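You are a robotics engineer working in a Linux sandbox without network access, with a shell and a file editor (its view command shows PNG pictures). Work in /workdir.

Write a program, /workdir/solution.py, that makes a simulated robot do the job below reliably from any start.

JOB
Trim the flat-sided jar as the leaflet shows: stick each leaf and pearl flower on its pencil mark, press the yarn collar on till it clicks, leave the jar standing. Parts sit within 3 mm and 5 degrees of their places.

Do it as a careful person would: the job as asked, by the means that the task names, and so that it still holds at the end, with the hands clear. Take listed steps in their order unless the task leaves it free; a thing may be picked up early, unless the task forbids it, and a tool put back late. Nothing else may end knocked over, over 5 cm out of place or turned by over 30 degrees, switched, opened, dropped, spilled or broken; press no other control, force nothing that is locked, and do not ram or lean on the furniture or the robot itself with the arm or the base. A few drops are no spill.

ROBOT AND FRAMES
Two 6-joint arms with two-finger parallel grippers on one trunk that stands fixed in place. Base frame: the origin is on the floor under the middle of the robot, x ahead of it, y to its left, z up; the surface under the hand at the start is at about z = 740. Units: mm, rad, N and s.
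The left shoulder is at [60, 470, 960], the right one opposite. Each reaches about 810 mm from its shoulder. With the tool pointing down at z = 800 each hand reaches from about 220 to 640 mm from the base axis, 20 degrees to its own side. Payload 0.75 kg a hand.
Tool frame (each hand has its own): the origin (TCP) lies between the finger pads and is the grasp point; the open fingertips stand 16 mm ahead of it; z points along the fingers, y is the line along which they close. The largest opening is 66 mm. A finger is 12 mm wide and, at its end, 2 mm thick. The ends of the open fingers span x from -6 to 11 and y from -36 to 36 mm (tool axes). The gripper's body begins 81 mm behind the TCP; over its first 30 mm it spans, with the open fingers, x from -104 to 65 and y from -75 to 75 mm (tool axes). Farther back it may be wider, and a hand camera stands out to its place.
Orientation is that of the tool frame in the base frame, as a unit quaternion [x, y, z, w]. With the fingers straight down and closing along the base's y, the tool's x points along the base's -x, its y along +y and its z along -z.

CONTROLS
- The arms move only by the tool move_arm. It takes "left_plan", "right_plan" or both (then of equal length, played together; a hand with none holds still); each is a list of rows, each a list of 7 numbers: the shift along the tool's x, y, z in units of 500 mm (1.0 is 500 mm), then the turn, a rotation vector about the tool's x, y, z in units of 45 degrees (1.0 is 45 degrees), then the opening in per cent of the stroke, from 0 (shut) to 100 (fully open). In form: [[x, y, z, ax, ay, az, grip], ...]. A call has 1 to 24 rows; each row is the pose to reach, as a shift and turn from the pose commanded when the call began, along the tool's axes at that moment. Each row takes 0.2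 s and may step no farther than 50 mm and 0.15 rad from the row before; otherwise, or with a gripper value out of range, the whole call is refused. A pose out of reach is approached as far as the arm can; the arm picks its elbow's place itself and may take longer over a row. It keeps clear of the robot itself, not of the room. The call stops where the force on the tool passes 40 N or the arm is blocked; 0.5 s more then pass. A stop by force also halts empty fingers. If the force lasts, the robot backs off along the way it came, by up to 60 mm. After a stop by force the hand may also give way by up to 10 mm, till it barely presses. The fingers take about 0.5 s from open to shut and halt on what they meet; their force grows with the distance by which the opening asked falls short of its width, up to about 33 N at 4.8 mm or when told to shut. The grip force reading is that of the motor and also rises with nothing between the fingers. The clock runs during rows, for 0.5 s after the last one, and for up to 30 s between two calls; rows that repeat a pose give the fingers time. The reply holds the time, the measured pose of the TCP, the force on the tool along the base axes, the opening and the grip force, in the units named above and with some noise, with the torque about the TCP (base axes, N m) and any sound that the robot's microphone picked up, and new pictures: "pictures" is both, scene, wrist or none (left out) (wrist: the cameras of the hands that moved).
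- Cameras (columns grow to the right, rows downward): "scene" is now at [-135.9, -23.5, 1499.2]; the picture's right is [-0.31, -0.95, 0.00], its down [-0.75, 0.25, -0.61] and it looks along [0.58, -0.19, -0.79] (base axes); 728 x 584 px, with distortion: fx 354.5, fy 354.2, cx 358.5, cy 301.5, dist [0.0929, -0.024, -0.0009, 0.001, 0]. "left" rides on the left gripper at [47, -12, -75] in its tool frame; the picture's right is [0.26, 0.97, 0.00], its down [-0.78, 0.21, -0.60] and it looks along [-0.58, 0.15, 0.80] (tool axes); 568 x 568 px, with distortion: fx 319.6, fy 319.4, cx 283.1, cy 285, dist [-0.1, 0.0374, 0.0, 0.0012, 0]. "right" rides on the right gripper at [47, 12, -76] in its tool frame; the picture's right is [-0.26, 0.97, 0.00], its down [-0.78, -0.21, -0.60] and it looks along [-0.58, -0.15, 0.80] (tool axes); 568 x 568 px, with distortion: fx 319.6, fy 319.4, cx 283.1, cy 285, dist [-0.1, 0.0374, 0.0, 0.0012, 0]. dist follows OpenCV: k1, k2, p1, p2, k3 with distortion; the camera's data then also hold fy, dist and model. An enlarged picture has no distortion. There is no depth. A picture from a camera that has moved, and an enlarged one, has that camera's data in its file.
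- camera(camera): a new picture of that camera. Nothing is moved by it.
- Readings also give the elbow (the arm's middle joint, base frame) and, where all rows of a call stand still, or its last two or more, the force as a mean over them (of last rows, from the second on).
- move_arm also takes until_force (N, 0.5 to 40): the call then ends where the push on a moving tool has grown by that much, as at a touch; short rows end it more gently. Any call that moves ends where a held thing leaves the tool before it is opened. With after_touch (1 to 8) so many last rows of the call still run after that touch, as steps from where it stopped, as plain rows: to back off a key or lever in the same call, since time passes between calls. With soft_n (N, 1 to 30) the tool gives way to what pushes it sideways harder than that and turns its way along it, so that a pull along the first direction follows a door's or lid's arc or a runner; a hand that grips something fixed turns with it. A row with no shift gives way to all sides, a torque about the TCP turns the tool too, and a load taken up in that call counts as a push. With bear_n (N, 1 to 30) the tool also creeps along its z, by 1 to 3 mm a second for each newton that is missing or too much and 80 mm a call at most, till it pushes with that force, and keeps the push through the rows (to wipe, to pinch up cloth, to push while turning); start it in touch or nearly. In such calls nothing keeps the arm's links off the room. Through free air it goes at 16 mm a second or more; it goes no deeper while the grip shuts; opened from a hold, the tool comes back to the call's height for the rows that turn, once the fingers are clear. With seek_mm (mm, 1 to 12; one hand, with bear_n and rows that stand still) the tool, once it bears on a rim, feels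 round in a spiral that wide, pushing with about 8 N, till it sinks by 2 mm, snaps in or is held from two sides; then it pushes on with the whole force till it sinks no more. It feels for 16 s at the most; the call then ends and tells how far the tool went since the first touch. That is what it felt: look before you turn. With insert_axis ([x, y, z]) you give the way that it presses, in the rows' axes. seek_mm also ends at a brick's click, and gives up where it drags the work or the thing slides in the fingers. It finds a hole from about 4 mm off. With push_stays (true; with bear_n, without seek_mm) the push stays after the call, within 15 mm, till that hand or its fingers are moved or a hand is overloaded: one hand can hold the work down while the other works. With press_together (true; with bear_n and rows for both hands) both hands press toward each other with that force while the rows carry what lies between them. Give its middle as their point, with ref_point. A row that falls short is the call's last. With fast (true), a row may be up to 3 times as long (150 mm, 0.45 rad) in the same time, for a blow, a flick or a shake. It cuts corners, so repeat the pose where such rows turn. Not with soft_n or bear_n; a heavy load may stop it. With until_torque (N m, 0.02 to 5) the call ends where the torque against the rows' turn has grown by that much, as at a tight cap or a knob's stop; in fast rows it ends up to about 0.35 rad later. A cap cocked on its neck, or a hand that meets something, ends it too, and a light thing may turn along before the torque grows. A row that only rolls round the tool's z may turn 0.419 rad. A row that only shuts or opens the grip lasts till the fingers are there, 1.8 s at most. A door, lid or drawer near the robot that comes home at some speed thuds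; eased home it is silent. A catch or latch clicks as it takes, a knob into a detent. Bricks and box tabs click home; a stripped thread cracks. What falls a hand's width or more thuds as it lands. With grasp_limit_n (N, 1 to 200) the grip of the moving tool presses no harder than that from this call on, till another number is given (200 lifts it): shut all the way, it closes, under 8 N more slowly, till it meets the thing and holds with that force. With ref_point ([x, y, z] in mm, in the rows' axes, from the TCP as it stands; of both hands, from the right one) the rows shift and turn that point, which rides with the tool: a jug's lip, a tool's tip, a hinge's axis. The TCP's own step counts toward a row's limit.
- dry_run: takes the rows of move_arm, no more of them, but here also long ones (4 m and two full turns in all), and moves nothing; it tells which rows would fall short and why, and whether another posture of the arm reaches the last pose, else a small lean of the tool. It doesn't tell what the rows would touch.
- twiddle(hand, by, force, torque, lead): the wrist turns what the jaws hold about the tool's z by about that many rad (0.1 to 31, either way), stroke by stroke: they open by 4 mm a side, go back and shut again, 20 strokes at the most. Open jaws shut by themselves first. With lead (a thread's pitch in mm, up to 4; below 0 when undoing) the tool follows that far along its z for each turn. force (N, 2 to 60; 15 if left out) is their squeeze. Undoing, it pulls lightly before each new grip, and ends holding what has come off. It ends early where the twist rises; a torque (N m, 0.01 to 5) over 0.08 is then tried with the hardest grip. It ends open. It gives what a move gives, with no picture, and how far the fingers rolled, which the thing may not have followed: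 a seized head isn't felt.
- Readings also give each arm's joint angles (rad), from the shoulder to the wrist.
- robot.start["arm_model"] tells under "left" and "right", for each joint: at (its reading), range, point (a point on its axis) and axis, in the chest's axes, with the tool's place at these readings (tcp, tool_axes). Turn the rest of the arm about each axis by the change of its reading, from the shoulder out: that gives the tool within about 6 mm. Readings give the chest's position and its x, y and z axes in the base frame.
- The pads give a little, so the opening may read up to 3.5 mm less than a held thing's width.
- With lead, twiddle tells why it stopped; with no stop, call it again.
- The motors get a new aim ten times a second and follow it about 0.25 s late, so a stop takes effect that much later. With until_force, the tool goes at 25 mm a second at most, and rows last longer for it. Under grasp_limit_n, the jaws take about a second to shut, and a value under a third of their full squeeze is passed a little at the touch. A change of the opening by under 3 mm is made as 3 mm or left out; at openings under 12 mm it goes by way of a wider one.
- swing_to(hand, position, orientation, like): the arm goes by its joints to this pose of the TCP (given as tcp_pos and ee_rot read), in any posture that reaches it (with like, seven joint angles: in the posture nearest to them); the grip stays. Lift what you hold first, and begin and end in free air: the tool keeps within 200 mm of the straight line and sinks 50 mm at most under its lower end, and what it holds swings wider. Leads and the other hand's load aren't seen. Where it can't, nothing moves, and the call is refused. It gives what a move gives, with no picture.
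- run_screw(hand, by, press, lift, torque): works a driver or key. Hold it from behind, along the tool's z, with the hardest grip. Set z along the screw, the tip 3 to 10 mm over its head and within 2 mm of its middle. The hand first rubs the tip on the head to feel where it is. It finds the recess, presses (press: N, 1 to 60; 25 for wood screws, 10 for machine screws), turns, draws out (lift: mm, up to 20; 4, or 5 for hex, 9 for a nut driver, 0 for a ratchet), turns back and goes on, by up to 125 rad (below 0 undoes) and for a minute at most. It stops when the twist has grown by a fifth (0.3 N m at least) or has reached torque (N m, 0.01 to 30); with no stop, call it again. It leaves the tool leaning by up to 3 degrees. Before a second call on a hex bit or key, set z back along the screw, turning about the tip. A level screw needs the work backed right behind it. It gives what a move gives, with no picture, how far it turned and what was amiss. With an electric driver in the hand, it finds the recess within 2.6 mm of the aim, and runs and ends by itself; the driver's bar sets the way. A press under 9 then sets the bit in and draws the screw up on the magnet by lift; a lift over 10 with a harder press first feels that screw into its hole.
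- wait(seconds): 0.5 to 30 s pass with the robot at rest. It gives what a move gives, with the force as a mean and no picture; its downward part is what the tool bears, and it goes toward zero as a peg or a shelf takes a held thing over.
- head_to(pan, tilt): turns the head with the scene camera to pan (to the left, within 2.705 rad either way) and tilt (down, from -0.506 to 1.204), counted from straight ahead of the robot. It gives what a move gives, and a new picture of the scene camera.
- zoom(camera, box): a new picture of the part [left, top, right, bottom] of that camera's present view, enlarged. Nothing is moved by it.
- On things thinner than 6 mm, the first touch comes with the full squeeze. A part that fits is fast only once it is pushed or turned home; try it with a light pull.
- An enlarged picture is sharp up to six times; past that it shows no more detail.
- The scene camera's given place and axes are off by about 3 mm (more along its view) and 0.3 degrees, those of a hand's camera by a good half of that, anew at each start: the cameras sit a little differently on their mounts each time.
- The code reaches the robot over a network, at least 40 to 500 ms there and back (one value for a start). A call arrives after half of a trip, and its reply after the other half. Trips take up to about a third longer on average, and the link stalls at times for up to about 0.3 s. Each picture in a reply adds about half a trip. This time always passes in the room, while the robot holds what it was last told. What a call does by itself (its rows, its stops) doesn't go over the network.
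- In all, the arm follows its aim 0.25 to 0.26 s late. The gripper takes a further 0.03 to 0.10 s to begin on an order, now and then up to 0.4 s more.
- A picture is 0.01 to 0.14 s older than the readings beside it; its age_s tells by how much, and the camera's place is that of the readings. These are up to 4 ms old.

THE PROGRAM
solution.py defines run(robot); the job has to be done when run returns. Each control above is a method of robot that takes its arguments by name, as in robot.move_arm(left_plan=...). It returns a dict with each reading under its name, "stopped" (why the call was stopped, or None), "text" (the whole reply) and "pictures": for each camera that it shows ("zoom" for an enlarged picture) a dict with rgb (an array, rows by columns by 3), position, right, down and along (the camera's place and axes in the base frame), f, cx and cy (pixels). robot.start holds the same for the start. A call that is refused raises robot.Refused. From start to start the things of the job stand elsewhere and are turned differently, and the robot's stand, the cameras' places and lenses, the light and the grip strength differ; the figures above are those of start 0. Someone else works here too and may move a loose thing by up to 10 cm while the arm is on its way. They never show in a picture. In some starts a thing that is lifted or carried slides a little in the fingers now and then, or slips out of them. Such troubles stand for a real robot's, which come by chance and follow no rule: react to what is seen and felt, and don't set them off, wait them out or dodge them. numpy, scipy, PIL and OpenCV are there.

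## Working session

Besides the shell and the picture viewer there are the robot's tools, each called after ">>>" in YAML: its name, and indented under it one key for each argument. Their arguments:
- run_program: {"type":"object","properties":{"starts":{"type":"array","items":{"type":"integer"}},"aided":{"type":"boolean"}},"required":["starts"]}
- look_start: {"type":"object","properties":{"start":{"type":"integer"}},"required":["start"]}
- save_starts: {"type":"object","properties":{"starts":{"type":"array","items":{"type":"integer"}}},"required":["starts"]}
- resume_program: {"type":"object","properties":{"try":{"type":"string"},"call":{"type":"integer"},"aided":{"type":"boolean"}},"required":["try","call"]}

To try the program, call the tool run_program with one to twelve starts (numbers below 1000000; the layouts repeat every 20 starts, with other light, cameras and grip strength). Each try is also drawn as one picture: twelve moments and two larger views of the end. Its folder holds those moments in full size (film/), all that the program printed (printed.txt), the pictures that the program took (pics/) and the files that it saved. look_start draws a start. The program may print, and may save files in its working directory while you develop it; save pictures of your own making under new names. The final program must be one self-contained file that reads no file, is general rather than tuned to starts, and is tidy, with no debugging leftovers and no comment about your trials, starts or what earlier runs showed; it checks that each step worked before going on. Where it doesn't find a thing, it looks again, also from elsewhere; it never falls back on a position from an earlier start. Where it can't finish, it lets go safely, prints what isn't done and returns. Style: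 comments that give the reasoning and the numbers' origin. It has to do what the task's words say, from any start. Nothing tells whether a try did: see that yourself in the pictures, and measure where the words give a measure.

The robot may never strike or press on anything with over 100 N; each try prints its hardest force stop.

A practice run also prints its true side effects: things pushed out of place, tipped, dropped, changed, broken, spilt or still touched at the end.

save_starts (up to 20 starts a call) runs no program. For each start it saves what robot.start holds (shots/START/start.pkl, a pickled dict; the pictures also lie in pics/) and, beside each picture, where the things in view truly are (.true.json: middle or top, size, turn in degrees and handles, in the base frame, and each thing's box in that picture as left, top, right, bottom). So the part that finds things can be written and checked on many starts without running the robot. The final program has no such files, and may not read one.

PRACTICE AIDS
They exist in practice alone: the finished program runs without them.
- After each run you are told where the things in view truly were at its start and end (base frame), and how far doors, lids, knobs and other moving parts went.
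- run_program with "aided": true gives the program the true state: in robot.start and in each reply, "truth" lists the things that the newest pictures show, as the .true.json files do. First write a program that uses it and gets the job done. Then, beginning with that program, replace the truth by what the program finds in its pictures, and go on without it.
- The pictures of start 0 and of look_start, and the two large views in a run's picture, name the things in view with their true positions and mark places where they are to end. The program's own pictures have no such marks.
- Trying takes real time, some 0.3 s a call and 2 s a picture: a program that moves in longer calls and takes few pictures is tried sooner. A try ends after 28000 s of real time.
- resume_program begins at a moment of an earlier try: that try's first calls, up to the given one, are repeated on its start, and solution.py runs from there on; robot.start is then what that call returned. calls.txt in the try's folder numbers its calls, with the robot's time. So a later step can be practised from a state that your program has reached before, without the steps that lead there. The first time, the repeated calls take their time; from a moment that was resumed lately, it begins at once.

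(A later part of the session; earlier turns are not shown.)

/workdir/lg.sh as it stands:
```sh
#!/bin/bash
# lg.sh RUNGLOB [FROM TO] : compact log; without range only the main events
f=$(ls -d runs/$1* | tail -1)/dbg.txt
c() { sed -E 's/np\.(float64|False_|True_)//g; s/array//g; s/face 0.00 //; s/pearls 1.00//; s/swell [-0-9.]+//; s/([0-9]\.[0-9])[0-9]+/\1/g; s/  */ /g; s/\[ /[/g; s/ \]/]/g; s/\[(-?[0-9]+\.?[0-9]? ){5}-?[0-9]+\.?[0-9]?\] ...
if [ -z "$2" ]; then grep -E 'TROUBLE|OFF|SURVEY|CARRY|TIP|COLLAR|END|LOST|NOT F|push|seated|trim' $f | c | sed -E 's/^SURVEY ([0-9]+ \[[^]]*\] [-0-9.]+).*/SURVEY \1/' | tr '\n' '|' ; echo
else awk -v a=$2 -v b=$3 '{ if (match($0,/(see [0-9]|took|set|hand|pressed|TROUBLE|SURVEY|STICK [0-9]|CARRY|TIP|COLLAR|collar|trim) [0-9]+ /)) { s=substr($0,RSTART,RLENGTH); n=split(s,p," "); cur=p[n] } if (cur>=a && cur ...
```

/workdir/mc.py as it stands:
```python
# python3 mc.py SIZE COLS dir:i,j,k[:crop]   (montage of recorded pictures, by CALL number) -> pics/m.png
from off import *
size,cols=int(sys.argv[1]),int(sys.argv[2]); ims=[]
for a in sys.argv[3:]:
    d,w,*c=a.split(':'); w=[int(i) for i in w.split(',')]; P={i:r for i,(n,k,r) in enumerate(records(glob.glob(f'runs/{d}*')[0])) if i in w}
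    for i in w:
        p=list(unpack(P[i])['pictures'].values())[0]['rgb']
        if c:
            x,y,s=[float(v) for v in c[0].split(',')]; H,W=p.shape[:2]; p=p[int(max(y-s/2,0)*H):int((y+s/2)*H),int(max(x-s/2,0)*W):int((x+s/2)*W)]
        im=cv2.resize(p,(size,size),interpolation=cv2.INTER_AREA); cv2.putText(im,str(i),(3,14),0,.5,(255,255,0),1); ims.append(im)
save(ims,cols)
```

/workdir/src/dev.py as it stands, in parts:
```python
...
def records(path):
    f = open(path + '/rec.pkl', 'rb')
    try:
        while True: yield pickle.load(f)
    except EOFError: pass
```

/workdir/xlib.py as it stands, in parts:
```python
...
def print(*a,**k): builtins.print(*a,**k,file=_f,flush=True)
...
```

>>> run_program:
  starts: [31,56,67,68,69,70,73,75,77,78,79,80]

```text
start 31: the program ran to its end; ended at 489 s after 262 calls; force stops 0; side effects: none; picture: runs/025_start31/film.png
truly, at the start (base frame, mm): flat-sided jar middle [455.0, 0.0, 804.0], turned -90.0 degrees; glitter leaf middle [353.0, 254.0, 772.0], turned -96.0 degrees; glitter leaf middle [418.0, 247.0, 772.0], turned -96.0 degrees; glitter leaf middle [483.0, 241.0, 772.0], turned -96.0 degrees; large pearl flower middle [378.0, -257.0, 773.0], turned -77.0 degrees; large pearl flower middle [395.0, -330.0, 773.0], turned -60.0 degrees; large pearl flower middle [451.0, -240.0, 773.0], turned -43.0 degrees; large pearl flower middle [468.0, -313.0, 773.0], turned -26.0 degrees; yarn collar middle [548.0, 283.0, 763.0], turned -104.0 degrees; leaf board middle [422.0, 282.0, 755.0], turned -96.0 degrees; flower board middle [432.0, -291.0, 755.0], turned -77.0 degrees
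truly, at the end (base frame, mm): flat-sided jar middle [318.0, -27.0, 765.0], turned 28.0 degrees; glitter leaf middle [299.0, -15.0, 792.0], turned -71.0 degrees; glitter leaf middle [311.0, -12.0, 792.0], turned -62.0 degrees; glitter leaf middle [483.0, 241.0, 772.0], turned -96.0 degrees; large pearl flower middle [378.0, -257.0, 773.0], turned -77.0 degrees; large pearl flower middle [395.0, -330.0, 773.0], turned -60.0 degrees; large pearl flower middle [451.0, -240.0, 773.0], turned -43.0 degrees; large pearl flower middle [468.0, -313.0, 773.0], turned -26.0 degrees; yarn collar middle [549.0, 283.0, 763.0], turned -104.0 degrees; leaf board middle [422.0, 282.0, 755.0], turned -96.0 degrees; flower board middle [432.0, -291.0, 755.0], turned -77.0 degrees
Looking again: the fingers came down on something beside a part
Looking again: the fingers came down on something beside a part
Looking again: the fingers came down on something beside a part
Looking again: the fingers came down on something beside a part
Looking again: the fingers came down on something beside a part
Looking again: the fingers came down on something beside a part
Looking again: the fingers came down on something beside a part
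Not done: leaf 1, leaf 3, flower 4, flower 5, flower 6, flower 7, the collar

start 56: the program ran to its end; ended at 498 s after 276 calls; force stops 0; side effects: none; picture: runs/025_start56/film.png
truly, at the start (base frame, mm): flat-sided jar middle [427.0, -95.0, 804.0], turned -3.0 degrees; glitter leaf middle [349.0, 271.0, 772.0], turned -105.0 degrees; glitter leaf middle [411.0, 253.0, 772.0], turned -105.0 degrees; glitter leaf middle [474.0, 236.0, 772.0], turned -105.0 degrees; large pearl flower middle [422.0, -244.0, 773.0], turned -101.0 degrees; large pearl flower middle [407.0, -317.0, 773.0], turned -84.0 degrees; large pearl flower middle [496.0, -258.0, 773.0], turned -67.0 degrees; large pearl flower middle [481.0, -332.0, 773.0], turned -50.0 degrees; yarn collar middle [509.0, 353.0, 766.0], turned -63.0 degrees; leaf board middle [421.0, 287.0, 755.0], turned -105.0 degrees; flower board middle [457.0, -296.0, 755.0], turned -101.0 degrees
truly, at the end (base frame, mm): flat-sided jar middle [318.0, -26.0, 765.0], turned 30.0 degrees; glitter leaf middle [309.0, -10.0, 792.0], turned -61.0 degrees; glitter leaf middle [333.0, -173.0, 742.0], turned -174.0 degrees; glitter leaf middle [327.0, -3.0, 792.0], turned -81.0 degrees; large pearl flower middle [314.0, -52.0, 793.0], turned -25.0 degrees; large pearl flower middle [327.0, -75.0, 793.0], turned 48.0 degrees; large pearl flower middle [343.0, -38.0, 793.0], turned 48.0 degrees; large pearl flower middle [355.0, -58.0, 793.0], turned 47.0 degrees; yarn collar middle [510.0, 353.0, 766.0], turned -63.0 degrees; leaf board middle [421.0, 287.0, 755.0], turned -105.0 degrees; flower board middle [456.0, -297.0, 755.0], turned -101.0 degrees
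Looking again: a part has come off the jar
Looking again: the left arm cannot reach a part or its place
Looking again: the left arm cannot reach a part or its place
Looking again: the left arm cannot reach a part or its place
Looking again: the left arm cannot reach a part or its place
Not done: leaf 1, the collar

start 67: the program ran to its end; ended at 1475 s after 683 calls; force stops 0; side effects: none; picture: runs/025_start67/film.png
truly, at the start (base frame, mm): flat-sided jar middle [455.0, -100.0, 804.0], turned -90.0 degrees; glitter leaf middle [349.0, 137.0, 772.0], turned -86.0 degrees; glitter leaf middle [414.0, 141.0, 772.0], turned -86.0 degrees; glitter leaf middle [478.0, 145.0, 772.0], turned -86.0 degrees; large pearl flower middle [337.0, -269.0, 773.0], turned -92.0 degrees; large pearl flower middle [334.0, -344.0, 773.0], turned -75.0 degrees; large pearl flower middle [412.0, -272.0, 773.0], turned -58.0 degrees; large pearl flower middle [409.0, -347.0, 773.0], turned -41.0 degrees; yarn collar middle [514.0, 232.0, 766.0], turned -16.0 degrees; leaf board middle [411.0, 176.0, 755.0], turned -86.0 degrees; flower board middle [380.0, -316.0, 755.0], turned -92.0 degrees
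truly, at the end (base frame, mm): flat-sided jar middle [307.0, -34.0, 765.0], turned 29.0 degrees; glitter leaf middle [280.0, -29.0, 796.0], turned -39.0 degrees; glitter leaf middle [281.0, -30.0, 792.0], turned -40.0 degrees; glitter leaf middle [316.0, -11.0, 792.0], turned -82.0 degrees; large pearl flower middle [337.0, -269.0, 773.0], turned -92.0 degrees; large pearl flower middle [334.0, -344.0, 773.0], turned -75.0 degrees; large pearl flower middle [412.0, -272.0, 773.0], turned -58.0 degrees; large pearl flower middle [409.0, -347.0, 773.0], turned -41.0 degrees; yarn collar middle [511.0, 232.0, 766.0], turned -17.0 degrees; flower board middle [380.0, -316.0, 755.0], turned -92.0 degrees; leaf board middle [408.0, 177.0, 755.0], turned -87.0 degrees
Looking again: a part is not where it was
Looking again: a part is not to be seen
Looking again: a part is not where it was
Looking again: the jar is not where it was
Looking again: a part is not where it was
Looking again: a part is not to be seen
Looking again: a part is not where it was
Looking again: a part is not to be seen
Looking again: a part is not where it was
Looking again: a part is not where it was
Looking again: a part is not where it was
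Not done: leaf 1, flower 4, flower 5, flower 6, flower 7, the collar

start 68: the program ran to its end; ended at 493 s after 281 calls; force stops 0; side effects: none; picture: runs/025_start68/film.png
truly, at the start (base frame, mm): flat-sided jar middle [455.0, -100.0, 804.0], turned -90.0 degrees; glitter leaf middle [335.0, 149.0, 772.0], turned -95.0 degrees; glitter leaf middle [400.0, 144.0, 772.0], turned -95.0 degrees; glitter leaf middle [465.0, 139.0, 772.0], turned -95.0 degrees; large pearl flower middle [414.0, -283.0, 773.0], turned -104.0 degrees; large pearl flower middle [396.0, -356.0, 773.0], turned -87.0 degrees; large pearl flower middle [487.0, -300.0, 773.0], turned -70.0 degrees; large pearl flower middle [469.0, -373.0, 773.0], turned -53.0 degrees; yarn collar middle [499.0, 256.0, 766.0], turned 70.0 degrees; leaf board middle [403.0, 179.0, 755.0], turned -95.0 degrees; flower board middle [447.0, -337.0, 755.0], turned -104.0 degrees; jar leaflet middle [724.0, -29.0, 873.0], turned -94.0 degrees
truly, at the end (base frame, mm): flat-sided jar middle [335.0, -5.0, 804.0], turned 33.0 degrees; glitter leaf middle [335.0, -38.0, 820.0], turned 33.0 degrees; glitter leaf middle [351.0, -27.0, 823.0], turned 28.0 degrees; glitter leaf middle [366.0, -17.0, 819.0], turned -147.0 degrees; yarn collar middle [335.0, -5.0, 860.0], turned 13.0 degrees; flower board middle [446.0, -338.0, 755.0], turned -103.0 degrees; leaf board middle [403.0, 179.0, 755.0], turned -95.0 degrees
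Looking again: the hand does not get to the jar's neck
The jar is trimmed.

start 69: the program ran to its end; ended at 1433 s after 665 calls; force stops 0; side effects: none; picture: runs/025_start69/film.png
truly, at the start (base frame, mm): flat-sided jar middle [505.0, -50.0, 804.0], turned -90.0 degrees; glitter leaf middle [405.0, 202.0, 772.0], turned -91.0 degrees; glitter leaf middle [470.0, 201.0, 772.0], turned -91.0 degrees; glitter leaf middle [535.0, 200.0, 772.0], turned -91.0 degrees; large pearl flower middle [476.0, -230.0, 773.0], turned -92.0 degrees; large pearl flower middle [474.0, -305.0, 773.0], turned -75.0 degrees; large pearl flower middle [551.0, -232.0, 773.0], turned -58.0 degrees; large pearl flower middle [549.0, -307.0, 773.0], turned -41.0 degrees; yarn collar middle [479.0, 316.0, 766.0], turned 156.0 degrees; flower board middle [520.0, -276.0, 755.0], turned -92.0 degrees; leaf board middle [470.0, 236.0, 755.0], turned -91.0 degrees
truly, at the end (base frame, mm): flat-sided jar middle [355.0, -15.0, 765.0], turned 43.0 degrees; glitter leaf middle [446.0, -100.0, 745.0], turned -148.0 degrees; glitter leaf middle [361.0, 9.0, 792.0], turned -70.0 degrees; glitter leaf middle [330.0, -16.0, 792.0], turned -26.0 degrees; large pearl flower middle [356.0, -40.0, 793.0], turned -11.0 degrees; large pearl flower middle [382.0, -21.0, 793.0], turned 61.0 degrees; large pearl flower middle [398.0, -38.0, 793.0], turned 132.0 degrees; large pearl flower middle [374.0, -60.0, 793.0], turned 61.0 degrees; yarn collar middle [470.0, 312.0, 766.0], turned 155.0 degrees; leaf board middle [460.0, 233.0, 755.0], turned -91.0 degrees; flower board middle [518.0, -278.0, 755.0], turned -92.0 degrees
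Looking again: the left arm fell short: stopped in row 18 (left hand): the held thing left the tool; the commanded pose is now the measured one
Looking again: a part is not where it was put
Looking again: the left arm fell short: stopped in row 6 (left hand): the held thing left the tool; the commanded pose is now the measured one
Looking again: the jar is not where it was
Looking again: the left hand has not got what it should hold
Looking again: the right arm fell short: stopped in row 10 (right hand): the held thing left the tool; the commanded pose is now the measured one
Looking again: a part is not where it was
Looking again: the right arm fell short: stopped in row 4 (right hand): the held thing left the tool; the commanded pose is now the measured one
Looking again: a part has come off the jar
Looking again: a part is not to be seen
Looking again: a part is not where it was
Looking again: a part is not to be seen
Looking again: a part is not to be seen
Not done: leaf 2, the collar

start 70: the program ran to its end; ended at 461 s after 272 calls; force stops 0; side effects: none; picture: runs/025_start70/film.png
truly, at the start (base frame, mm): flat-sided jar middle [505.0, -50.0, 804.0], turned -90.0 degrees; glitter leaf middle [393.0, 238.0, 772.0], turned -106.0 degrees; glitter leaf middle [455.0, 220.0, 772.0], turned -106.0 degrees; glitter leaf middle [518.0, 202.0, 772.0], turned -106.0 degrees; large pearl flower middle [410.0, -238.0, 773.0], turned -91.0 degrees; large pearl flower middle [408.0, -313.0, 773.0], turned -74.0 degrees; large pearl flower middle [485.0, -239.0, 773.0], turned -57.0 degrees; large pearl flower middle [483.0, -314.0, 773.0], turned -40.0 degrees; yarn collar middle [355.0, 277.0, 766.0], turned -14.0 degrees; leaf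 board middle [465.0, 254.0, 755.0], turned -106.0 degrees; flower board middle [454.0, -283.0, 755.0], turned -91.0 degrees
truly, at the end (base frame, mm): flat-sided jar middle [359.0, 0.0, 804.0], turned 38.0 degrees; glitter leaf middle [361.0, -32.0, 818.0], turned 38.0 degrees; glitter leaf middle [375.0, -21.0, 823.0], turned -143.0 degrees; glitter leaf middle [392.0, -9.0, 820.0], turned -142.0 degrees; yarn collar middle [359.0, 0.0, 860.0], turned 24.0 degrees; flower board middle [454.0, -284.0, 755.0], turned -91.0 degrees; leaf board middle [462.0, 255.0, 755.0], turned -106.0 degrees
The jar is trimmed.

start 73: the program ran to its end; ended at 471 s after 271 calls; force stops 0; side effects: none; picture: runs/025_start73/film.png
truly, at the start (base frame, mm): flat-sided jar middle [455.0, -100.0, 804.0], turned -90.0 degrees; glitter leaf middle [347.0, 169.0, 772.0], turned -100.0 degrees; glitter leaf middle [411.0, 157.0, 772.0], turned -100.0 degrees; glitter leaf middle [475.0, 146.0, 772.0], turned -100.0 degrees; large pearl flower middle [425.0, -277.0, 773.0], turned -87.0 degrees; large pearl flower middle [429.0, -352.0, 773.0], turned -70.0 degrees; large pearl flower middle [500.0, -273.0, 773.0], turned -53.0 degrees; large pearl flower middle [504.0, -348.0, 773.0], turned -36.0 degrees; yarn collar middle [498.0, 273.0, 766.0], turned -56.0 degrees; leaf board middle [418.0, 192.0, 755.0], turned -100.0 degrees; flower board middle [472.0, -319.0, 755.0], turned -87.0 degrees; jar leaflet middle [721.0, -98.0, 873.0], turned -87.0 degrees
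truly, at the end (base frame, mm): flat-sided jar middle [336.0, -5.0, 804.0], turned 30.0 degrees; glitter leaf middle [333.0, -38.0, 821.0], turned 29.0 degrees; glitter leaf middle [349.0, -29.0, 823.0], turned -124.0 degrees; glitter leaf middle [366.0, -19.0, 819.0], turned -150.0 degrees; yarn collar middle [336.0, -5.0, 860.0], turned -75.0 degrees; flower board middle [471.0, -320.0, 755.0], turned -87.0 degrees; leaf board middle [418.0, 192.0, 755.0], turned -100.0 degrees
The jar is trimmed.

start 75: the program ran to its end; ended at 473 s after 263 calls; force stops 0; side effects: none; picture: runs/025_start75/film.png
truly, at the start (base frame, mm): flat-sided jar middle [505.0, -50.0, 804.0], turned -90.0 degrees; glitter leaf middle [422.0, 197.0, 772.0], turned -76.0 degrees; glitter leaf middle [485.0, 213.0, 772.0], turned -76.0 degrees; glitter leaf middle [548.0, 229.0, 772.0], turned -76.0 degrees; large pearl flower middle [458.0, -312.0, 773.0], turned -100.0 degrees; large pearl flower middle [532.0, -325.0, 773.0], turned -66.0 degrees; large pearl flower middle [519.0, -399.0, 773.0], turned -49.0 degrees; yarn collar middle [543.0, 324.0, 766.0], turned -68.0 degrees; leaf board middle [476.0, 247.0, 755.0], turned -76.0 degrees; flower board middle [495.0, -364.0, 755.0], turned -100.0 degrees
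truly, at the end (base frame, mm): flat-sided jar middle [363.0, -3.0, 804.0], turned 44.0 degrees; glitter leaf middle [367.0, -36.0, 820.0], turned 44.0 degrees; glitter leaf middle [382.0, -22.0, 822.0], turned -108.0 degrees; glitter leaf middle [395.0, -9.0, 819.0], turned -136.0 degrees; yarn collar middle [363.0, -3.0, 860.0], turned -32.0 degrees; flower board middle [494.0, -365.0, 755.0], turned -100.0 degrees; leaf board middle [474.0, 247.0, 755.0], turned -76.0 degrees
The jar is trimmed.

start 77: the program ran to its end; ended at 603 s after 314 calls; force stops 0; side effects: none; picture: runs/025_start77/film.png
truly, at the start (base frame, mm): flat-sided jar middle [505.0, -50.0, 804.0], turned -90.0 degrees; glitter leaf middle [397.0, 230.0, 772.0], turned -104.0 degrees; glitter leaf middle [460.0, 214.0, 772.0], turned -104.0 degrees; glitter leaf middle [523.0, 199.0, 772.0], turned -104.0 degrees; large pearl flower middle [469.0, -224.0, 773.0], turned -102.0 degrees; large pearl flower middle [453.0, -297.0, 773.0], turned -85.0 degrees; large pearl flower middle [543.0, -240.0, 773.0], turned -68.0 degrees; large pearl flower middle [526.0, -313.0, 773.0], turned -51.0 degrees; yarn collar middle [587.0, 329.0, 762.0], turned 20.0 degrees; leaf board middle [468.0, 248.0, 755.0], turned -104.0 degrees; flower board middle [504.0, -278.0, 755.0], turned -102.0 degrees
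truly, at the end (base frame, mm): flat-sided jar middle [363.0, 0.0, 804.0], turned 33.0 degrees; glitter leaf middle [361.0, -34.0, 820.0], turned 33.0 degrees; glitter leaf middle [378.0, -23.0, 823.0], turned -145.0 degrees; glitter leaf middle [394.0, -12.0, 819.0], turned -147.0 degrees; yarn collar middle [363.0, 0.0, 860.0], turned 95.0 degrees; leaf board middle [466.0, 249.0, 755.0], turned -104.0 degrees; flower board middle [503.0, -278.0, 755.0], turned -102.0 degrees
The jar is trimmed.

start 78: the program ran to its end; ended at 510 s after 277 calls; force stops 0; side effects: none; picture: runs/025_start78/film.png
truly, at the start (base frame, mm): flat-sided jar middle [455.0, -50.0, 804.0], turned -90.0 degrees; glitter leaf middle [336.0, 182.0, 772.0], turned -93.0 degrees; glitter leaf middle [401.0, 178.0, 772.0], turned -93.0 degrees; glitter leaf middle [466.0, 175.0, 772.0], turned -93.0 degrees; large pearl flower middle [410.0, -242.0, 773.0], turned -119.0 degrees; large pearl flower middle [373.0, -307.0, 773.0], turned -102.0 degrees; large pearl flower middle [476.0, -279.0, 773.0], turned -85.0 degrees; large pearl flower middle [439.0, -344.0, 773.0], turned -68.0 degrees; yarn collar middle [448.0, 282.0, 766.0], turned 121.0 degrees; flower board middle [427.0, -303.0, 755.0], turned -119.0 degrees; leaf board middle [403.0, 213.0, 755.0], turned -93.0 degrees
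truly, at the end (base frame, mm): flat-sided jar middle [333.0, -3.0, 804.0], turned 33.0 degrees; glitter leaf middle [333.0, -36.0, 820.0], turned 33.0 degrees; glitter leaf middle [348.0, -25.0, 823.0], turned 29.0 degrees; glitter leaf middle [365.0, -14.0, 820.0], turned -146.0 degrees; yarn collar middle [333.0, -3.0, 860.0], turned 59.0 degrees; flower board middle [426.0, -304.0, 755.0], turned -120.0 degrees; leaf board middle [403.0, 214.0, 755.0], turned -93.0 degrees
The jar is trimmed.

start 79: the program ran to its end; ended at 496 s after 261 calls; force stops 0; side effects: none; picture: runs/025_start79/film.png
truly, at the start (base frame, mm): flat-sided jar middle [405.0, -150.0, 804.0], turned -90.0 degrees; glitter leaf middle [310.0, 100.0, 772.0], turned -96.0 degrees; glitter leaf middle [375.0, 93.0, 772.0], turned -96.0 degrees; glitter leaf middle [440.0, 87.0, 772.0], turned -96.0 degrees; large pearl flower middle [377.0, -410.0, 773.0], turned -90.0 degrees; large pearl flower middle [377.0, -485.0, 773.0], turned -73.0 degrees; large pearl flower middle [452.0, -409.0, 773.0], turned -56.0 degrees; large pearl flower middle [452.0, -484.0, 773.0], turned -39.0 degrees; yarn collar middle [446.0, 201.0, 766.0], turned -75.0 degrees; leaf board middle [379.0, 128.0, 755.0], turned -96.0 degrees; flower board middle [422.0, -455.0, 755.0], turned -90.0 degrees; jar leaflet middle [677.0, -158.0, 873.0], turned -90.0 degrees
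truly, at the end (base frame, mm): flat-sided jar middle [298.0, -32.0, 804.0], turned 24.0 degrees; glitter leaf middle [294.0, -63.0, 820.0], turned 24.0 degrees; glitter leaf middle [311.0, -55.0, 822.0], turned 21.0 degrees; glitter leaf middle [328.0, -48.0, 821.0], turned -156.0 degrees; large pearl flower middle [295.0, -64.0, 782.0], turned 24.0 degrees; yarn collar middle [298.0, -32.0, 860.0], turned -19.0 degrees; flower board middle [421.0, -454.0, 755.0], turned -90.0 degrees; leaf board middle [378.0, 128.0, 755.0], turned -96.0 degrees
The jar is trimmed.

start 80: the program ran to its end; ended at 533 s after 290 calls; force stops 0; side effects: none; picture: runs/025_start80/film.png
truly, at the start (base frame, mm): flat-sided jar middle [455.0, -100.0, 804.0], turned -90.0 degrees; glitter leaf middle [326.0, 132.0, 772.0], turned -92.0 degrees; glitter leaf middle [391.0, 130.0, 772.0], turned -92.0 degrees; glitter leaf middle [456.0, 128.0, 772.0], turned -92.0 degrees; large pearl flower middle [409.0, -325.0, 773.0], turned -80.0 degrees; large pearl flower middle [423.0, -399.0, 773.0], turned -63.0 degrees; large pearl flower middle [483.0, -312.0, 773.0], turned -46.0 degrees; yarn collar middle [468.0, 189.0, 766.0], turned -77.0 degrees; leaf board middle [392.0, 165.0, 755.0], turned -92.0 degrees; flower board middle [462.0, -362.0, 755.0], turned -80.0 degrees
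truly, at the end (base frame, mm): flat-sided jar middle [331.0, -5.0, 804.0], turned 31.0 degrees; glitter leaf middle [329.0, -38.0, 818.0], turned 31.0 degrees; glitter leaf middle [345.0, -28.0, 822.0], turned 22.0 degrees; glitter leaf middle [362.0, -18.0, 820.0], turned -149.0 degrees; yarn collar middle [331.0, -5.0, 860.0], turned -174.0 degrees; flower board middle [459.0, -361.0, 755.0], turned -80.0 degrees; leaf board middle [392.0, 165.0, 755.0], turned -92.0 degrees
Looking again: the jar is not where it was
The jar is trimmed.
```

```bash
cd /workdir; W=110 ./lg.sh 025_start31 | cut -c1-1500; echo; W=140 ./lg.sh 025_start31 30 110 | head -70
```

```text
SURVEY 16 [432.2 6.8 740.] -90.1|CARRY 22 right [374.5 -77.6 862.] 119.9|CARRY 38 right [374.5 -101.6 862.] 6.7|TIP 50 True right| OFF 0 [-0.0 -0.4 -0.2] -0.1| OFF 0 [-0.1 -0.5 -0.3] -0.0| OFF 1 [-2.9 18.8 -0.1] 21.7| OFF 1 [-3.3 -2.8 0.4] -6.5|TROUBLE 125 the fingers came down on something beside a part|SURVEY 133 [351.4 -78.5 790.] 28.4| OFF 1 [0.7 -3. 0.1] 10.3|TROUBLE 143 the fingers came down on something beside a part|SURVEY 155 [353.5 -79.6 790.] 28.2| OFF 1 [-0.9 -0.7 -0.1] -0.9| OFF 1 [-0.7 -0.7 0.0] -0.5|TROUBLE 176 the fingers came down on something beside a part|SURVEY 188 [352.6 -78.7 790.] 28.3|TROUBLE 197 the fingers came down on something beside a part|SURVEY 209 [351.3 -78.0 790.] 28.2|TROUBLE 218 the fingers came down on something beside a part|SURVEY 230 [353.0 -78.4 790.] 28.2|TROUBLE 239 the fingers came down on something beside a part|SURVEY 251 [351.6 -77.0 790.] 28.1|TROUBLE 260 the fingers came down on something beside a part|END 262 488.9 [-1.3 -0.1 -0.2 5.2 -1.9 0.0]|

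 see 0 38 miss [-3.9 8.5 1.4 -0.0 0.3 -6.4] sd [5.6 4.9 1.0] chi 11 share 0.8 face 1.0 
CARRY 38 right [374.5 -101.6 862.] 6.7
 see 0 41 miss [-1.4 -0.7 0.3 -0.1 -0.0 0.4] sd [0.9 1.0 0.7] chi 3 share 0.7 
 settle [-0.3 -1.8 0.6] [1.1 0. 2.]
 carried [-0.2 -0.8 -3.3 0.0 0.1 -0.1]
 down [0.7 0.6 7.6]
 see 0 50 miss [-1.7 -0.4 0.5 0.0 -0.0 -0.3] sd [4.6 4.4 0.8] chi 1 share 0.9 face 1.0 
TIP 50 True right
 see 0 53 miss [0.0 -0.0 -0.5 -0.0 0.0 0.0] sd [0.9 0.7 0.7] chi 1 share 0.9 face 1.0 
 settle [-0.2 1.9 2.0] [-1.9 -1.4 0.9]
 settle [-0.6 -2.4 -1.2] [0.5 0.4 1.1]
 settle [0.2 -0.2 1.3] [-2.6 -1.7 1.1]
 down [-1.7 -7.3 4.5]
STICK 0 61 10.4
 see 0 65 miss [-7.3 -6.4 0.8 -0.1 -0.8 -0.1] sd [19.2 18.9 21.7] chi 1 share 0.9 face 1.0 
 see 0 67 miss [-1.9 -0.2 -0.6 0.0 0.1 -0.0] sd [1.8 1.5 1.2] chi 2 share 0.8 face 1.0 
 see 0 69 miss [1.6 2.1 -0.6 0.1 0.1 -0.0] sd [1.5 1.1 1.0] chi 13 share 0.8 face 1.0 
 see 0 71 miss [-0.6 0.0 0.1 0.0 -0.1 0.0] sd [0.8 0.9 1.0] chi 2 share 0.9 face 1.0 
 see 1 73 miss [-2.6 -1.0 0.6 0.0 0.0 1.9] sd [6.4 6.6 6.0] chi 0 share 0.9 
 see 1 76 miss [-2.5 -1.0 2.5 0. -0. 0.3] sd [3.6 1.6 3.8] chi 1 share 1.0 
 level 768.1
 approach [1.3 -0.5 1.5] [-0.2 -0.3 -0.1] [0.4 -0.1 1.7]
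 approach [-0.0 -0.0 1.6] [-0.0 -0.3 0.] [0.7 -0.1 2.]
 approach [1.2 -1.1 0.9] [0.0 -0.0 -0.0] [0.1 -1.2 2.2]
 took 81 9.0 [4.5 0. 17.4] [-0.9 1.1 2.]
 in hand 83 (([1.3, -0.8, -0.3, 0.0, 0.0, 0.0]), (1.0))
 see 0 83 miss [-0.5 0.0 0.2 0.0 -0.1 -0.0] sd [0.8 0.8 0.8] chi 1 share 0.9 face 1.0 
 approach [0.0 -0.1 -1.8] [-0.0 -0.2 -0.1] [0.1 -1.6 1.8]
 approach [-0.2 0.8 -2.0] [0.1 0.1 -0.1] [-0.5 2.3 6.]
 approach [-0.7 0.1 -0.8] [0.0 0.0 -0.1] [0.4 -0.4 2.3]
 set 86 [0.4 -0.4 2.3]
 see 1 89 miss [0.5 0.1 -1.2 0. 0.0 -0.2] sd [4.3 3.4 0.8] chi 0 share 1.0 
 see 0 89 miss [-0.3 -0.1 0.1 0.0 -0.0 -0.0] sd [3.7 3.3 0.8] chi 0 share 0.9 face 1.0 
 OFF 0 [-0.0 -0.4 -0.2] -0.1
 approach [-0.6 0.7 -1.4] [0.1 -0.0 0.3] [-1.6 5.3 4.1]
 approach [0.5 -0.3 -0.4] [0.4 0.1 0.2] [0.2 0.8 2.2]
 pressed 94 16.0 [1.2 0.1 -0.8] 
 see 1 96 miss [-0.2 0.5 -1.1 0.0 0.0 -0.1] sd [0.9 0.7 0.8] chi 1 share 1.0 
 see 0 96 miss [-0.4 0.5 -0.1 0.0 -0.0 -0.2] sd [3.5 3.2 0.8] chi 0 share 0.9 face 1.0 
 OFF 0 [-0.1 -0.5 -0.3] -0.0
STICK 1 96 166.2
 see 1 98 miss [-1.2 1.4 0.6 0.0 0. 2.0] sd [6.1 6.1 6.0] chi 0 share 0.9 
 see 1 101 miss [-2.7 -1.4 2.0 0. -0. 0.3] sd [3.5 1.6 3.6] chi 1 share 1.0 
 level 769.0
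 approach [2.0 -1.0 0.6] [0.2 0.0 0.0] [1.1 -0.2 2.1]
 approach [-0.6 -0.7 0.6] [0.1 0.1 0.0] [-1.1 0.7 2.5]
 took 105 9.0 [4.2 0. 17.1] [-0.2 -0.1 2.6]
 in hand 107 (([0.1, -0.9, -0.0, -0.0, -0. , 1.4]), (1.0))
 see 0 107 miss [0.1 0.1 0.0 -0.0 -0.0 -0.0] sd [0.9 0.7 0.7] chi 0 share 0.9 face 1.0 
 approach [0.3 -0.5 -0.2] [0.2 -0.0 -0.1] [0.6 -0.7 2.1]
 set 108 [0.6 -0.7 2.1]
```

```bash
cd /workdir && W=140 ./lg.sh 025_start31 108 200 | grep -v "see 0\|loose\|jar?" | head -70; python3 mc.py 400 4 025_start31:107,111,117,122,140,162,171,173
```

```text
 set 108 [0.6 -0.7 2.1]
 see 1 111 miss [-14.4 -12.4 -0.8 0.0 -0. 21.6] sd [3.3 3.1 0.7] chi 38 share 1.0 
 OFF 1 [-2.9 18.8 -0.1] 21.7
 approach [1.4 0.9 2.9] [-0.1 0.0 -0.] [-1. 2.3 9.]
 approach [-1.2 0.1 -0.6] [0.3 -0.0 -0.0] [-1. 0.7 2.8]
 took 115 9.0 [2.3 0. 15.8] [-0.8 0.5 7.1]
 in hand 117 (([-2.9, 2.5, -0.0, -0.0, -0. , 7.1]), (0.9))
 approach [-0.1 0.6 4.6] [0.0 0.1 0.1] [-1.1 3.8 9.3]
 approach [-0.0 0.3 4.5] [-0.0 -0.0 0.1] [-0.8 3.2 8.8]
 set 119 [-0.8 3.2 8.8]
 see 1 122 miss [4.3 -1.0 0.0 -0. -0. -6.4] sd [3.2 3.1 0.7] chi 3 share 1.0 
 OFF 1 [-3.3 -2.8 0.4] -6.5
 approach [1.3 0.8 6.4] [-0.0 0.0 -0.1] [-1.8 2.7 11.9]
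 approach [0.3 0.4 2.6] [0.1 -0.1 -0.1] [-1.8 3.9 7.8]
TROUBLE 125 the fingers came down on something beside a part
SURVEY 133 [351.4 -78.5 790.] 28.4 True [(0, [551.0, 289.0, 761.0]), (1, [488.0, 249.0, 766.0]), (2, [384.0, -251.0, 766.0]), (2, [400.0, -3
STICK 1 133 225.0
 see 1 137 miss [3.5 4.6 0.4 0.0 0. 2.8] sd [6.1 6.1 2.1] chi 1 share 0.8 
 see 1 139 miss [0.1 -0.0 0.0 -0. -0. -6.8] sd [1.4 1.8 1.9] chi 32 share 0.8 
 level 789.9
 see 1 140 miss [-0. 0.2 -0.0 -0. -0. -2.5] sd [0.8 0.8 0.8] chi 6 share 0.8 
 OFF 1 [0.7 -3. 0.1] 10.3
 approach [0.5 0.1 7.0] [-0.1 0. 0.0] [-1.9 4.4 9.7]
 approach [0.6 -0.4 6.1] [-0.2 -0.0 -0.1] [-1.6 1.6 8.6]
TROUBLE 143 the fingers came down on something beside a part
SURVEY 155 [353.5 -79.6 790.] 28.2 True [(0, [553.0, 288.0, 761.0]), (1, [490.0, 248.0, 766.0]), (2, [385.0, -252.0, 766.0]), (2, [402.0, -3
STICK 1 155 260.4
 see 1 159 miss [1.7 1.6 1.6 0. 0.0 -2.9] sd [6.1 6.0 2.1] chi 1 share 0.9 
 see 1 161 miss [0.9 -1.4 -1.1 0.0 0. 3.4] sd [1.4 1.9 1.9] chi 12 share 0.9 
 level 789.5
 see 1 162 miss [0.0 -0.1 -0.4 0.0 0. 1.2] sd [0.8 0.7 0.7] chi 2 share 1.0 
 OFF 1 [-0.9 -0.7 -0.1] -0.9
 approach [1.5 -1.0 2.7] [-0.3 -0.2 0.2] [0.4 -0.8 4.1]
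 approach [0.2 0.9 -0.7] [0.2 -0.1 -0.2] [1.1 -1.6 1.4]
 pressed 167 17.8 [1.1 1.2 -0.8] 
 see 1 169 miss [0.1 0.0 -0.6 0.0 0. 1.3] sd [0.7 0.6 0.7] chi 3 share 0.9 
 OFF 1 [-0.7 -0.7 0.0] -0.5
STICK 0 169 295.9
 see 1 171 miss [4.4 8.8 -1.0 0.0 0.0 -30.3] sd [3.2 3.1 0.8] chi 23 share 1.0 
 see 1 173 miss [0.2 -0.5 -0.7 0.0 0. -0.3] sd [1.0 1.1 0.7] chi 0 share 1.0 
 level 789.5
 approach [-0.1 0.6 3.3] [-0.0 0.0 0.3] [-0.2 1.1 10.4]
 approach [-1.1 -0.9 3.1] [0.1 -0.1 0.1] [-1. 2.5 9.6]
TROUBLE 176 the fingers came down on something beside a part
SURVEY 188 [352.6 -78.7 790.] 28.3 True [(0, [552.0, 289.0, 761.0]), (1, [489.0, 248.0, 766.0]), (2, [385.0, -251.0, 766.0]), (2, [401.0, -3
STICK 0 188 314.8
 see 1 192 miss [6.3 -3.3 -3.8 0.0 0.0 -1.6] sd [6.0 6.0 2.1] chi 1 share 1.0 
 see 1 194 miss [1.3 -3.0 -2.5 0.0 0. -0.1] sd [1.4 1.9 1.9] chi 2 share 1.0 
 level 788.5
 approach [-0.6 0.5 2.7] [0.1 -0.1 0.0] [-1.5 3.4 7.6]
 approach [-0.2 0.5 2.7] [0.1 -0.2 -0.0] [-0.6 2.4 8.]
TROUBLE 197 the fingers came down on something beside a part
```

View /workdir/pics/m.png

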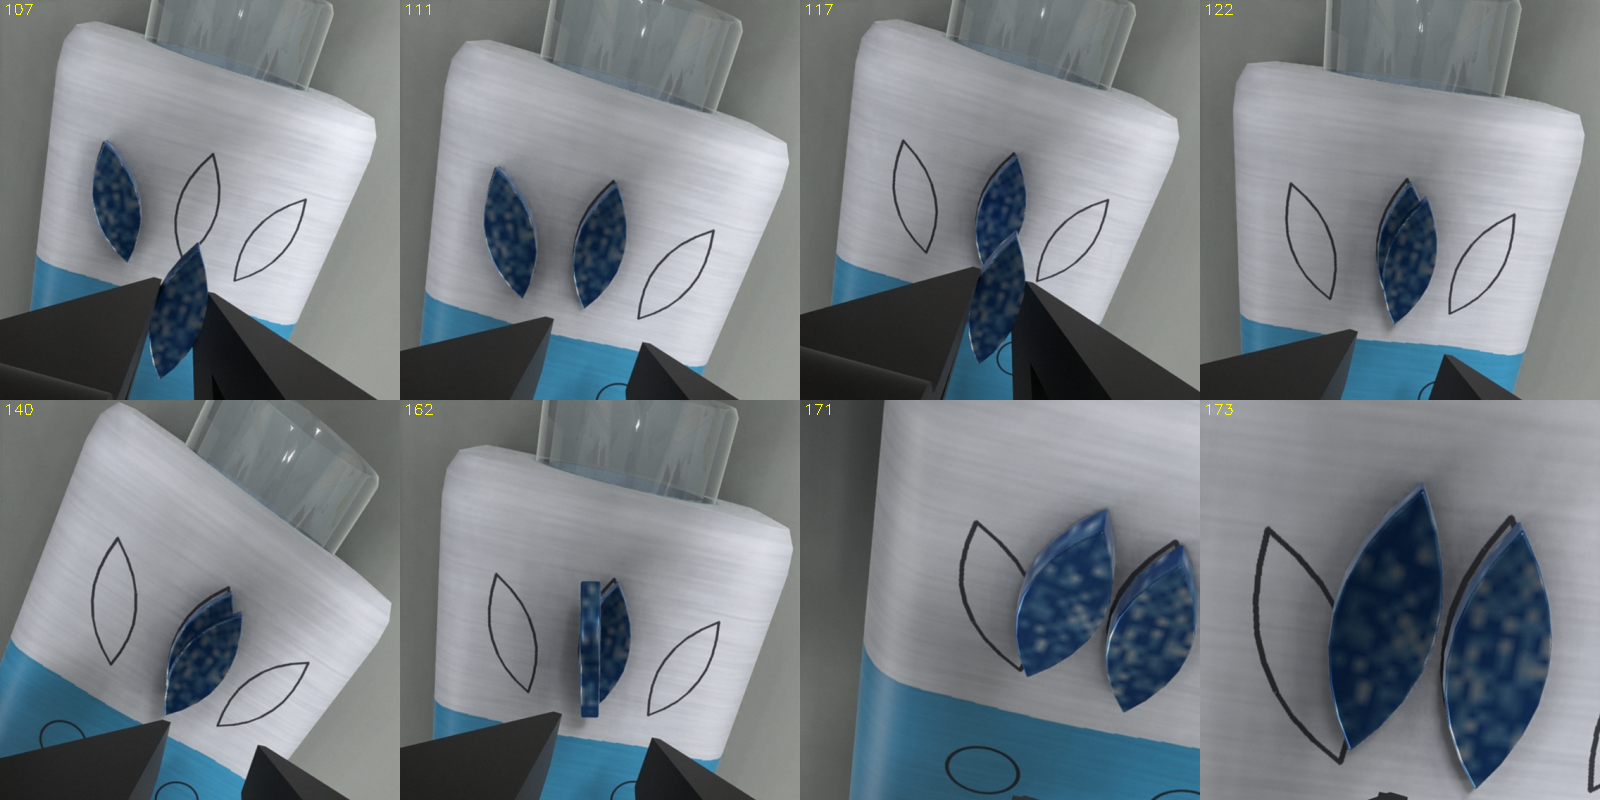

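```bash
cd /workdir && W=100 ./lg.sh 025_start67 | cut -c1-1300; echo; W=100 ./lg.sh 025_start56 | cut -c1-1500; echo;  W=100 ./lg.sh 025_start69 | cut -c1-2500
```

```text
SURVEY 16 [422.5 -101.9 740.] -89.9|CARRY 22 right [362.5 -113.6 862.] 119.7|TIP 36 True right| OFF 0 [-0.6 0.1 0.0] -0.2| OFF 0 [-0.6 0.1 -0.0] -0.1| OFF 1 [-3.6 19.1 -0.2] 21.5| OFF 1 [-0.8 -1.8 0.1] 0.5| OFF 1 [-0.1 -1.6 -0.2] 1.8|TROUBLE 116 a part is not where it was|SURVEY 129 [337.2 -97.6 790.] 28.9| OFF 0 [1.3 -0.8 0.3] -0.3| OFF 0 [1.3 -0.8 0.2] -0.2|TROUBLE 181 a part is not to be seen|SURVEY 194 [336.1 -96.0 790.] 28.8| OFF 2 [0.0 -0.8 0.2] -0.7| OFF 2 [0.2 -0.6 0.1] 0.1| OFF 1 [0.6 -1.6 0.4] 3.1| OFF 1 [0.6 -1.7 0.5] 3.4|TROUBLE 237 a part is not where it was|SURVEY 250 [335.9 -96.0 790.] 29.6| OFF 0 [-0.7 0.5 0.1] -0.5| OFF 0 [-0.9 0.6 0.3] -0.3| see 0 NOT FOUND 286 [341.3 -89.6 789.9] [0.9 0.7 0.7]|TROUBLE 286 the jar is not where it was|SURVEY 297 [335.6 -96.0 790.] 29.6| OFF 1 [0.4 -1.6 -0.2] 3.7| OFF 1 [0.3 -1.5 -0.3] 3.9|TROUBLE 315 a part is not where it was|SURVEY 328 [335.0 -94.3 790.] 29.7| OFF 0 [1.6 -0.1 0.1] -0.6| OFF 0 [1.5 -0.1 0.2] -0.5|TROUBLE 379 a part is not to be seen|SURVEY 392 [334.8 -94.7 790.] 29.6| OFF 2 [1.0 -0.7 0.1] -0.0| OFF 2 [1.2 -0.6 -0.0] 0.4|TROUBLE 422 a part is not where it was|SURVEY 435 [334.7 -94.8 790.] 29.6| OFF 0 [1.3 0.2 0.4] -0.2| OFF 0 [1.4 0.2 0.3] -0.2| OFF 1 [-0.0 -0.3 -0.2] 0.3| OFF 1 [-0.0 -0.3 -0.4] 0.3|TROUBLE 506 a

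SURVEY 16 [424.0 -123.3 740.] -13.3|CARRY 22 right [380.5 -101.6 862.] 34.4|TIP 42 True right| OFF 0 [-2.8 -0.1 -0.7] -0.8| OFF 0 [0.3 -0.3 -0.2] -0.1| OFF 0 [0.3 -0.4 -0.5] -0.1| OFF 1 [0.7 0.4 -0.0] 0.4| OFF 1 [0.7 0.4 -0.3] 0.4| OFF 2 [0.0 0.4 -0.7] 1.2| OFF 2 [0.2 0.3 -0.5] 1.4| OFF 3 [0.6 -0.3 -0.6] -0.1| OFF 3 [0.4 -0.4 -0.7] -0.1| OFF 4 [-1.3 1.4 -0.1] -0.2| OFF 4 [-1.5 1.2 -0.3] -0.3| OFF 5 [-0.9 -0.2 -0.2] 0.2| OFF 5 [-0.8 -0.2 -0.2] 0.0| OFF 6 [-0.2 0.6 -0.2] -0.1| OFF 6 [-0.3 0.6 -0.2] -0.0|TIP 219 False right| trim 234 [(0, (0.5), 1.0), (1, (0.9), 1.0), (2, (0.9), 1.0), (3, (0.8), (0.0)), (4, (0.8), (0.0)), | trim 236 [(0, (0.4), 1.0)]| trim 238 [(0, (0.5), 1.0)]|TROUBLE 245 a part has come off the jar|SURVEY 250 [379.6 -124.5 740.] 30.0|TIP 252 True right|TROUBLE 261 the left arm cannot reach a part or its place|SURVEY 268 [349.9 -81.4 790.] 29.8|TROUBLE 268 the left arm cannot reach a part or its place|SURVEY 272 [350.0 -81.5 790.] 29.8|TROUBLE 272 the left arm cannot reach a part or its place|SURVEY 276 [349.7 -81.3 790.] 29.8|TROUBLE 276 the left arm cannot reach a part or its place|END 276 421.1 [-1.2 0.0 -0.0 2.0 -0.9 2.1]|

SURVEY 16 [479.3 -52.6 740.] -89.8|CARRY 22 right [432.0 -81.1 862.] 130.1|TIP 36 True right|TROUBLE 68 the left arm fell short: stopped in row 18 (left hand): the held thing left the tool; the|SURVEY 74 [409.2 -66.9 790.] 44.4| OFF 0 [-0.7 0.2 -0.1] -0.4| see 1 NOT FOUND 96 [338.0 -17.8 789.6] [0.9 0.7 0.8]|TROUBLE 96 a part is not where it was put|SURVEY 109 [408.3 -66.6 790.] 44.4| OFF 0 [0.3 -0.9 -0.2] 0.0| OFF 0 [0.3 -0.9 -0.0] 0.0|TROUBLE 142 the left arm fell short: stopped in row 6 (left hand): the held thing left the tool; the|SURVEY 152 [407.9 -66.3 790.] 44.3| OFF 1 [-2.2 18.6 -0.2] 21.6| see 0 NOT FOUND 179 [406.1 -60.6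 789.9] [0.8 0.7 0.7]|TROUBLE 179 the jar is not where it was|SURVEY 190 [407.7 -65.1 790.] 43.4| OFF 0 [0.6 -0.9 -0.2] -0.9| OFF 0 [0.7 -0.9 -0.0] -0.8| LOST 17.1 222|TROUBLE 222 the left hand has not got what it should hold|SURVEY 233 [406.1 -64.1 790.] 43.7| OFF 1 [0.6 -0.6 -0.1] -0.6| OFF 1 [0.5 -0.6 -0.3] -0.6| OFF 2 [-1.1 -1.1 0.2] -0.8| OFF 2 [-1.2 -1.0 0.1] -0.6| OFF 3 [1.4 0.2 0.3] -0.2| OFF 3 [1.5 0.1 0.5] -0.4|TROUBLE 310 the right arm fell short: stopped in row 10 (right hand): the held thing left the tool; |SURVEY 317 [405.7 -63.9 790.] 43.8| see 2 NOT FOUND 321 [492.7 -164.7 740.] [6.1 6.1 2.1]| see 2 NOT FOUND 326 [492.5 -161.5 739.8] [2.1 1.0 1.9]|TROUBLE 326 a part is not where it was|SURVEY 340 [406.2 -63.9 790.] 43.8| OFF 4 [-1.6 0.8 0.0] -0.2| OFF 4 [-1.6 1.0 -0.0] -0.1| OFF 5 [-0.5 0.9 0.0] -0.2| OFF 5 [-0.5 0.9 0.1] -0.0|TROUBLE 400 the right arm fell short: stopped in row 4 (right hand): the held thing left the tool; t|SURVEY 409 [403.5 -64.7 790.] 43.5| OFF 6 [-0.5 0.5 0.1] -0.6| OFF 6 [-0.6 0.4 0.4] -0.6|TIP 432 False right| trim 447 [(0, (0.9), 1.0), (1, (0.0), 1.0), (2, (0.9), 1.0), (3, (0.9), (0.1)), (4, (0.9), (0.1)), | trim 449 [(1, (0.2), 1.0)]| trim 451 [(1, (0.0), 1.0)]|TROUBLE 458 a part has come off the jar|SURVEY 471 [432.0 -99.8 740.] 42.9|TIP 473 True right|TROUBLE 519 a part is not to be seen|SURVEY 532 [397.8 -65.0 790.] 42.9| see 1 NOT FOUND 565 [448.2 327.8 766.] [6.0 6.0 6.0]| see 1 NOT FOUND 571 [453.7 340.4 769.8] [2.2 2.9 3.6]|TROUBLE 571 a part is not where it was|SURVEY 585 [396.6 -64.8 790.] 42.9|TROUBLE 618 a part is not to be seen|SURVEY 631 [397.2 -64.9 790.] 42.9|TROUBLE 664 a part is not to be seen|END 665 1432.8 [0.8 0.3 -0.0 -2.3 -0.8 1.0]|
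```

```bash
cd /workdir && W=120 ./lg.sh 025_start56 55 150 | grep -v "see 0\|loose\|jar?\|see 1" | head -60; python3 - <<'EOF'
from off import *
for i,(n,k,r) in enumerate(records('runs/025_start56')):
    if r and r['pictures'] and 70<i<250: print(i,end=' ')
EOF
```

```text
 level 766.2
 approach [1.6 -1.5 2.] [-0.2 -0.1 -0.0] [0.9 0.5 1.6]
 approach [1.3 -0.1 0.6] [-0.0 -0.3 0.] [1.4 -1. 1.1]
 took 70 9.0 [3.2 0. 17.1] [-1.1 -0.3 1.3]
 in hand 72 (([-1.3 , 0.1, -0.2, 0.0, 0.0, 6.9]), (1.0))
 approach [0.2 -0.7 -0.2] [0.0 -0.0 -0.1] [0.8 -1.5 4.9]
 set 73 [0.8 -1.5 4.9]
 OFF 0 [-2.8 -0.1 -0.7] -0.8
 approach [0.2 1.2 -0.7] [-0.3 0.0 -0.0] [1.4 -1.2 4.5]
 took 79 9.0 [2.9 0. 15.7] [-1.4 5.5 5.3]
 in hand 81 (([-1.6, 0.6, -0.5 , 0.0, 0.0, -0.2]), (1.0))
 approach [-1.3 -0.1 -0.7] [0.2 0.1 -0.1] [0.8 -1.3 1.6]
 approach [0.4 -0.3 -0.4] [-0.1 0.1 -0.0] [0.5 -1.9 3.]
 set 83 [0.5 -1.9 3.]
 OFF 0 [0.3 -0.3 -0.2] -0.1
 approach [0.1 0.0 -0.1] [-0.1 0.0 0.2] [0.8 -0.8 1.9]
 pressed 90 17.5 [0.7 0.4 -1.4] 
 OFF 0 [0.3 -0.4 -0.5] -0.1
STICK 1 92 152.5
 level 769.2
 approach [0.3 0.0 1.0] [0.0 -0.0 0.0] [0.1 -0.4 1.5]
 took 100 8.5 [3.3 0. 17.5] [-1.3 -1. 1.1]
 in hand 102 (([-1.5, 1.1, -0.2, 0.0, 0.0, 1.1]), (1.0))
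 approach [-1.0 -0.3 -0.1] [-0.1 -0.1 0.0] [1.2 -0.4 1.]
 approach [-0.9 -0.1 -0.6] [-0.1 0.0 -0.0] [1.6 -1.2 1.7]
 set 104 [1.6 -1.2 1.7]
 OFF 1 [0.7 0.4 -0.0] 0.4
 approach [0.8 0.6 0.2] [-0.0 0.0 -0.0] [0.6 -2.2 2.]
 pressed 111 15.7 [1.4 0.9 -1.4] 
 OFF 1 [0.7 0.4 -0.3] 0.4
STICK 2 113 189.6
 level 767.9
 approach [-0.0 0.3 0.1] [0.0 -0.0 0.0] [0.9 0.3 1.1]
 took 121 8.5 [3.1 0. 16.6] [0.6 -1.6 2.6]
 in hand 123 (([-1.0, 1.7, -0.3, 0.0, 0.0, 1.3]), (1.0))
 approach [-1.2 -0.6 0.4] [-0.0 0.2 0.1] [0.9 -0.9 1.4]
 approach [0.3 -0.5 -0.4] [-0.0 0.0 0.1] [0.7 -0.7 3.2]
 set 125 [0.7 -0.7 3.2]
 OFF 2 [0.0 0.4 -0.7] 1.2
 approach [-1.5 0.1 -1.4] [0.0 0.1 0.] [-0.5 2.4 1.6]
 approach [-0.8 -0.2 0.4] [0. 0.1 -0.0] [-0.4 0.5 1.2]
 pressed 133 16.8 [-0.6 1.1 -1.8] 
 OFF 2 [0.2 0.3 -0.5] 1.4
STICK 3 135 87.4
 see 2 140 miss [-4.6 0.6 3.6 0.0 -0.0 -1.7] sd [6.1 6.2 6.0] chi 1 share 0.9 pearls 0.1
 see 2 142 miss [-0.4 -2.4 0.0 0. -0. 1.1] sd [1.4 3.6 3.7] chi 1 share 1.0 pearls 0.1
 level 770.2
 approach [1.3 -0.0 1.4] [0.0 -0.0 0.1] [1.6 0.4 1.5]
 approach [-0.0 1.1 0.2] [0.0 -0.1 -0.1] [0. -1.2 0.9]
 took 146 14.0 [4.2 0. 16.7] [1.4 -0.4 2.3]
 approach [-0.2 -0.0 -0.0] [-0.0 -0.1 0.0] [-0.5 -0.5 1.3]
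 set 149 [-0.5 -0.5 1.3]
72 76 81 86 92 94 97 102 107 113 115 118 123 128 135 138 140 142 148 152 158 160 162 167 171 177 179 182 188 193 199 201 203 208 213 219 222 234 236 238 241 243 245 247 248 249 
```

```bash
cd /workdir && python3 mc.py 320 5 025_start56:86,92,107,113,135,148,213,219,222,234; grep -n "" runs/025_start56/calls.txt | sed -n '88,92p;222,236p' | cut -c1-160
```

```text
88:88 148.4 s move_arm
89:89 150.1 s move_arm
90:90 151.1 s move_arm
91:91 152.5 s move_arm
92:92 152.6 s zoom
222:222 377.0 s zoom
223:223 378.7 s move_arm
224:224 379.6 s move_arm
225:225 380.4 s move_arm
226:226 381.2 s move_arm
227:227 381.9 s move_arm
228:228 383.6 s move_arm
229:229 387.4 s move_arm
230:230 388.5 s move_arm
231:231 389.7 s move_arm
232:232 391.1 s move_arm
233:233 393.5 s move_arm
234:234 393.6 s zoom
235:235 396.2 s move_arm
236:236 396.2 s zoom
```

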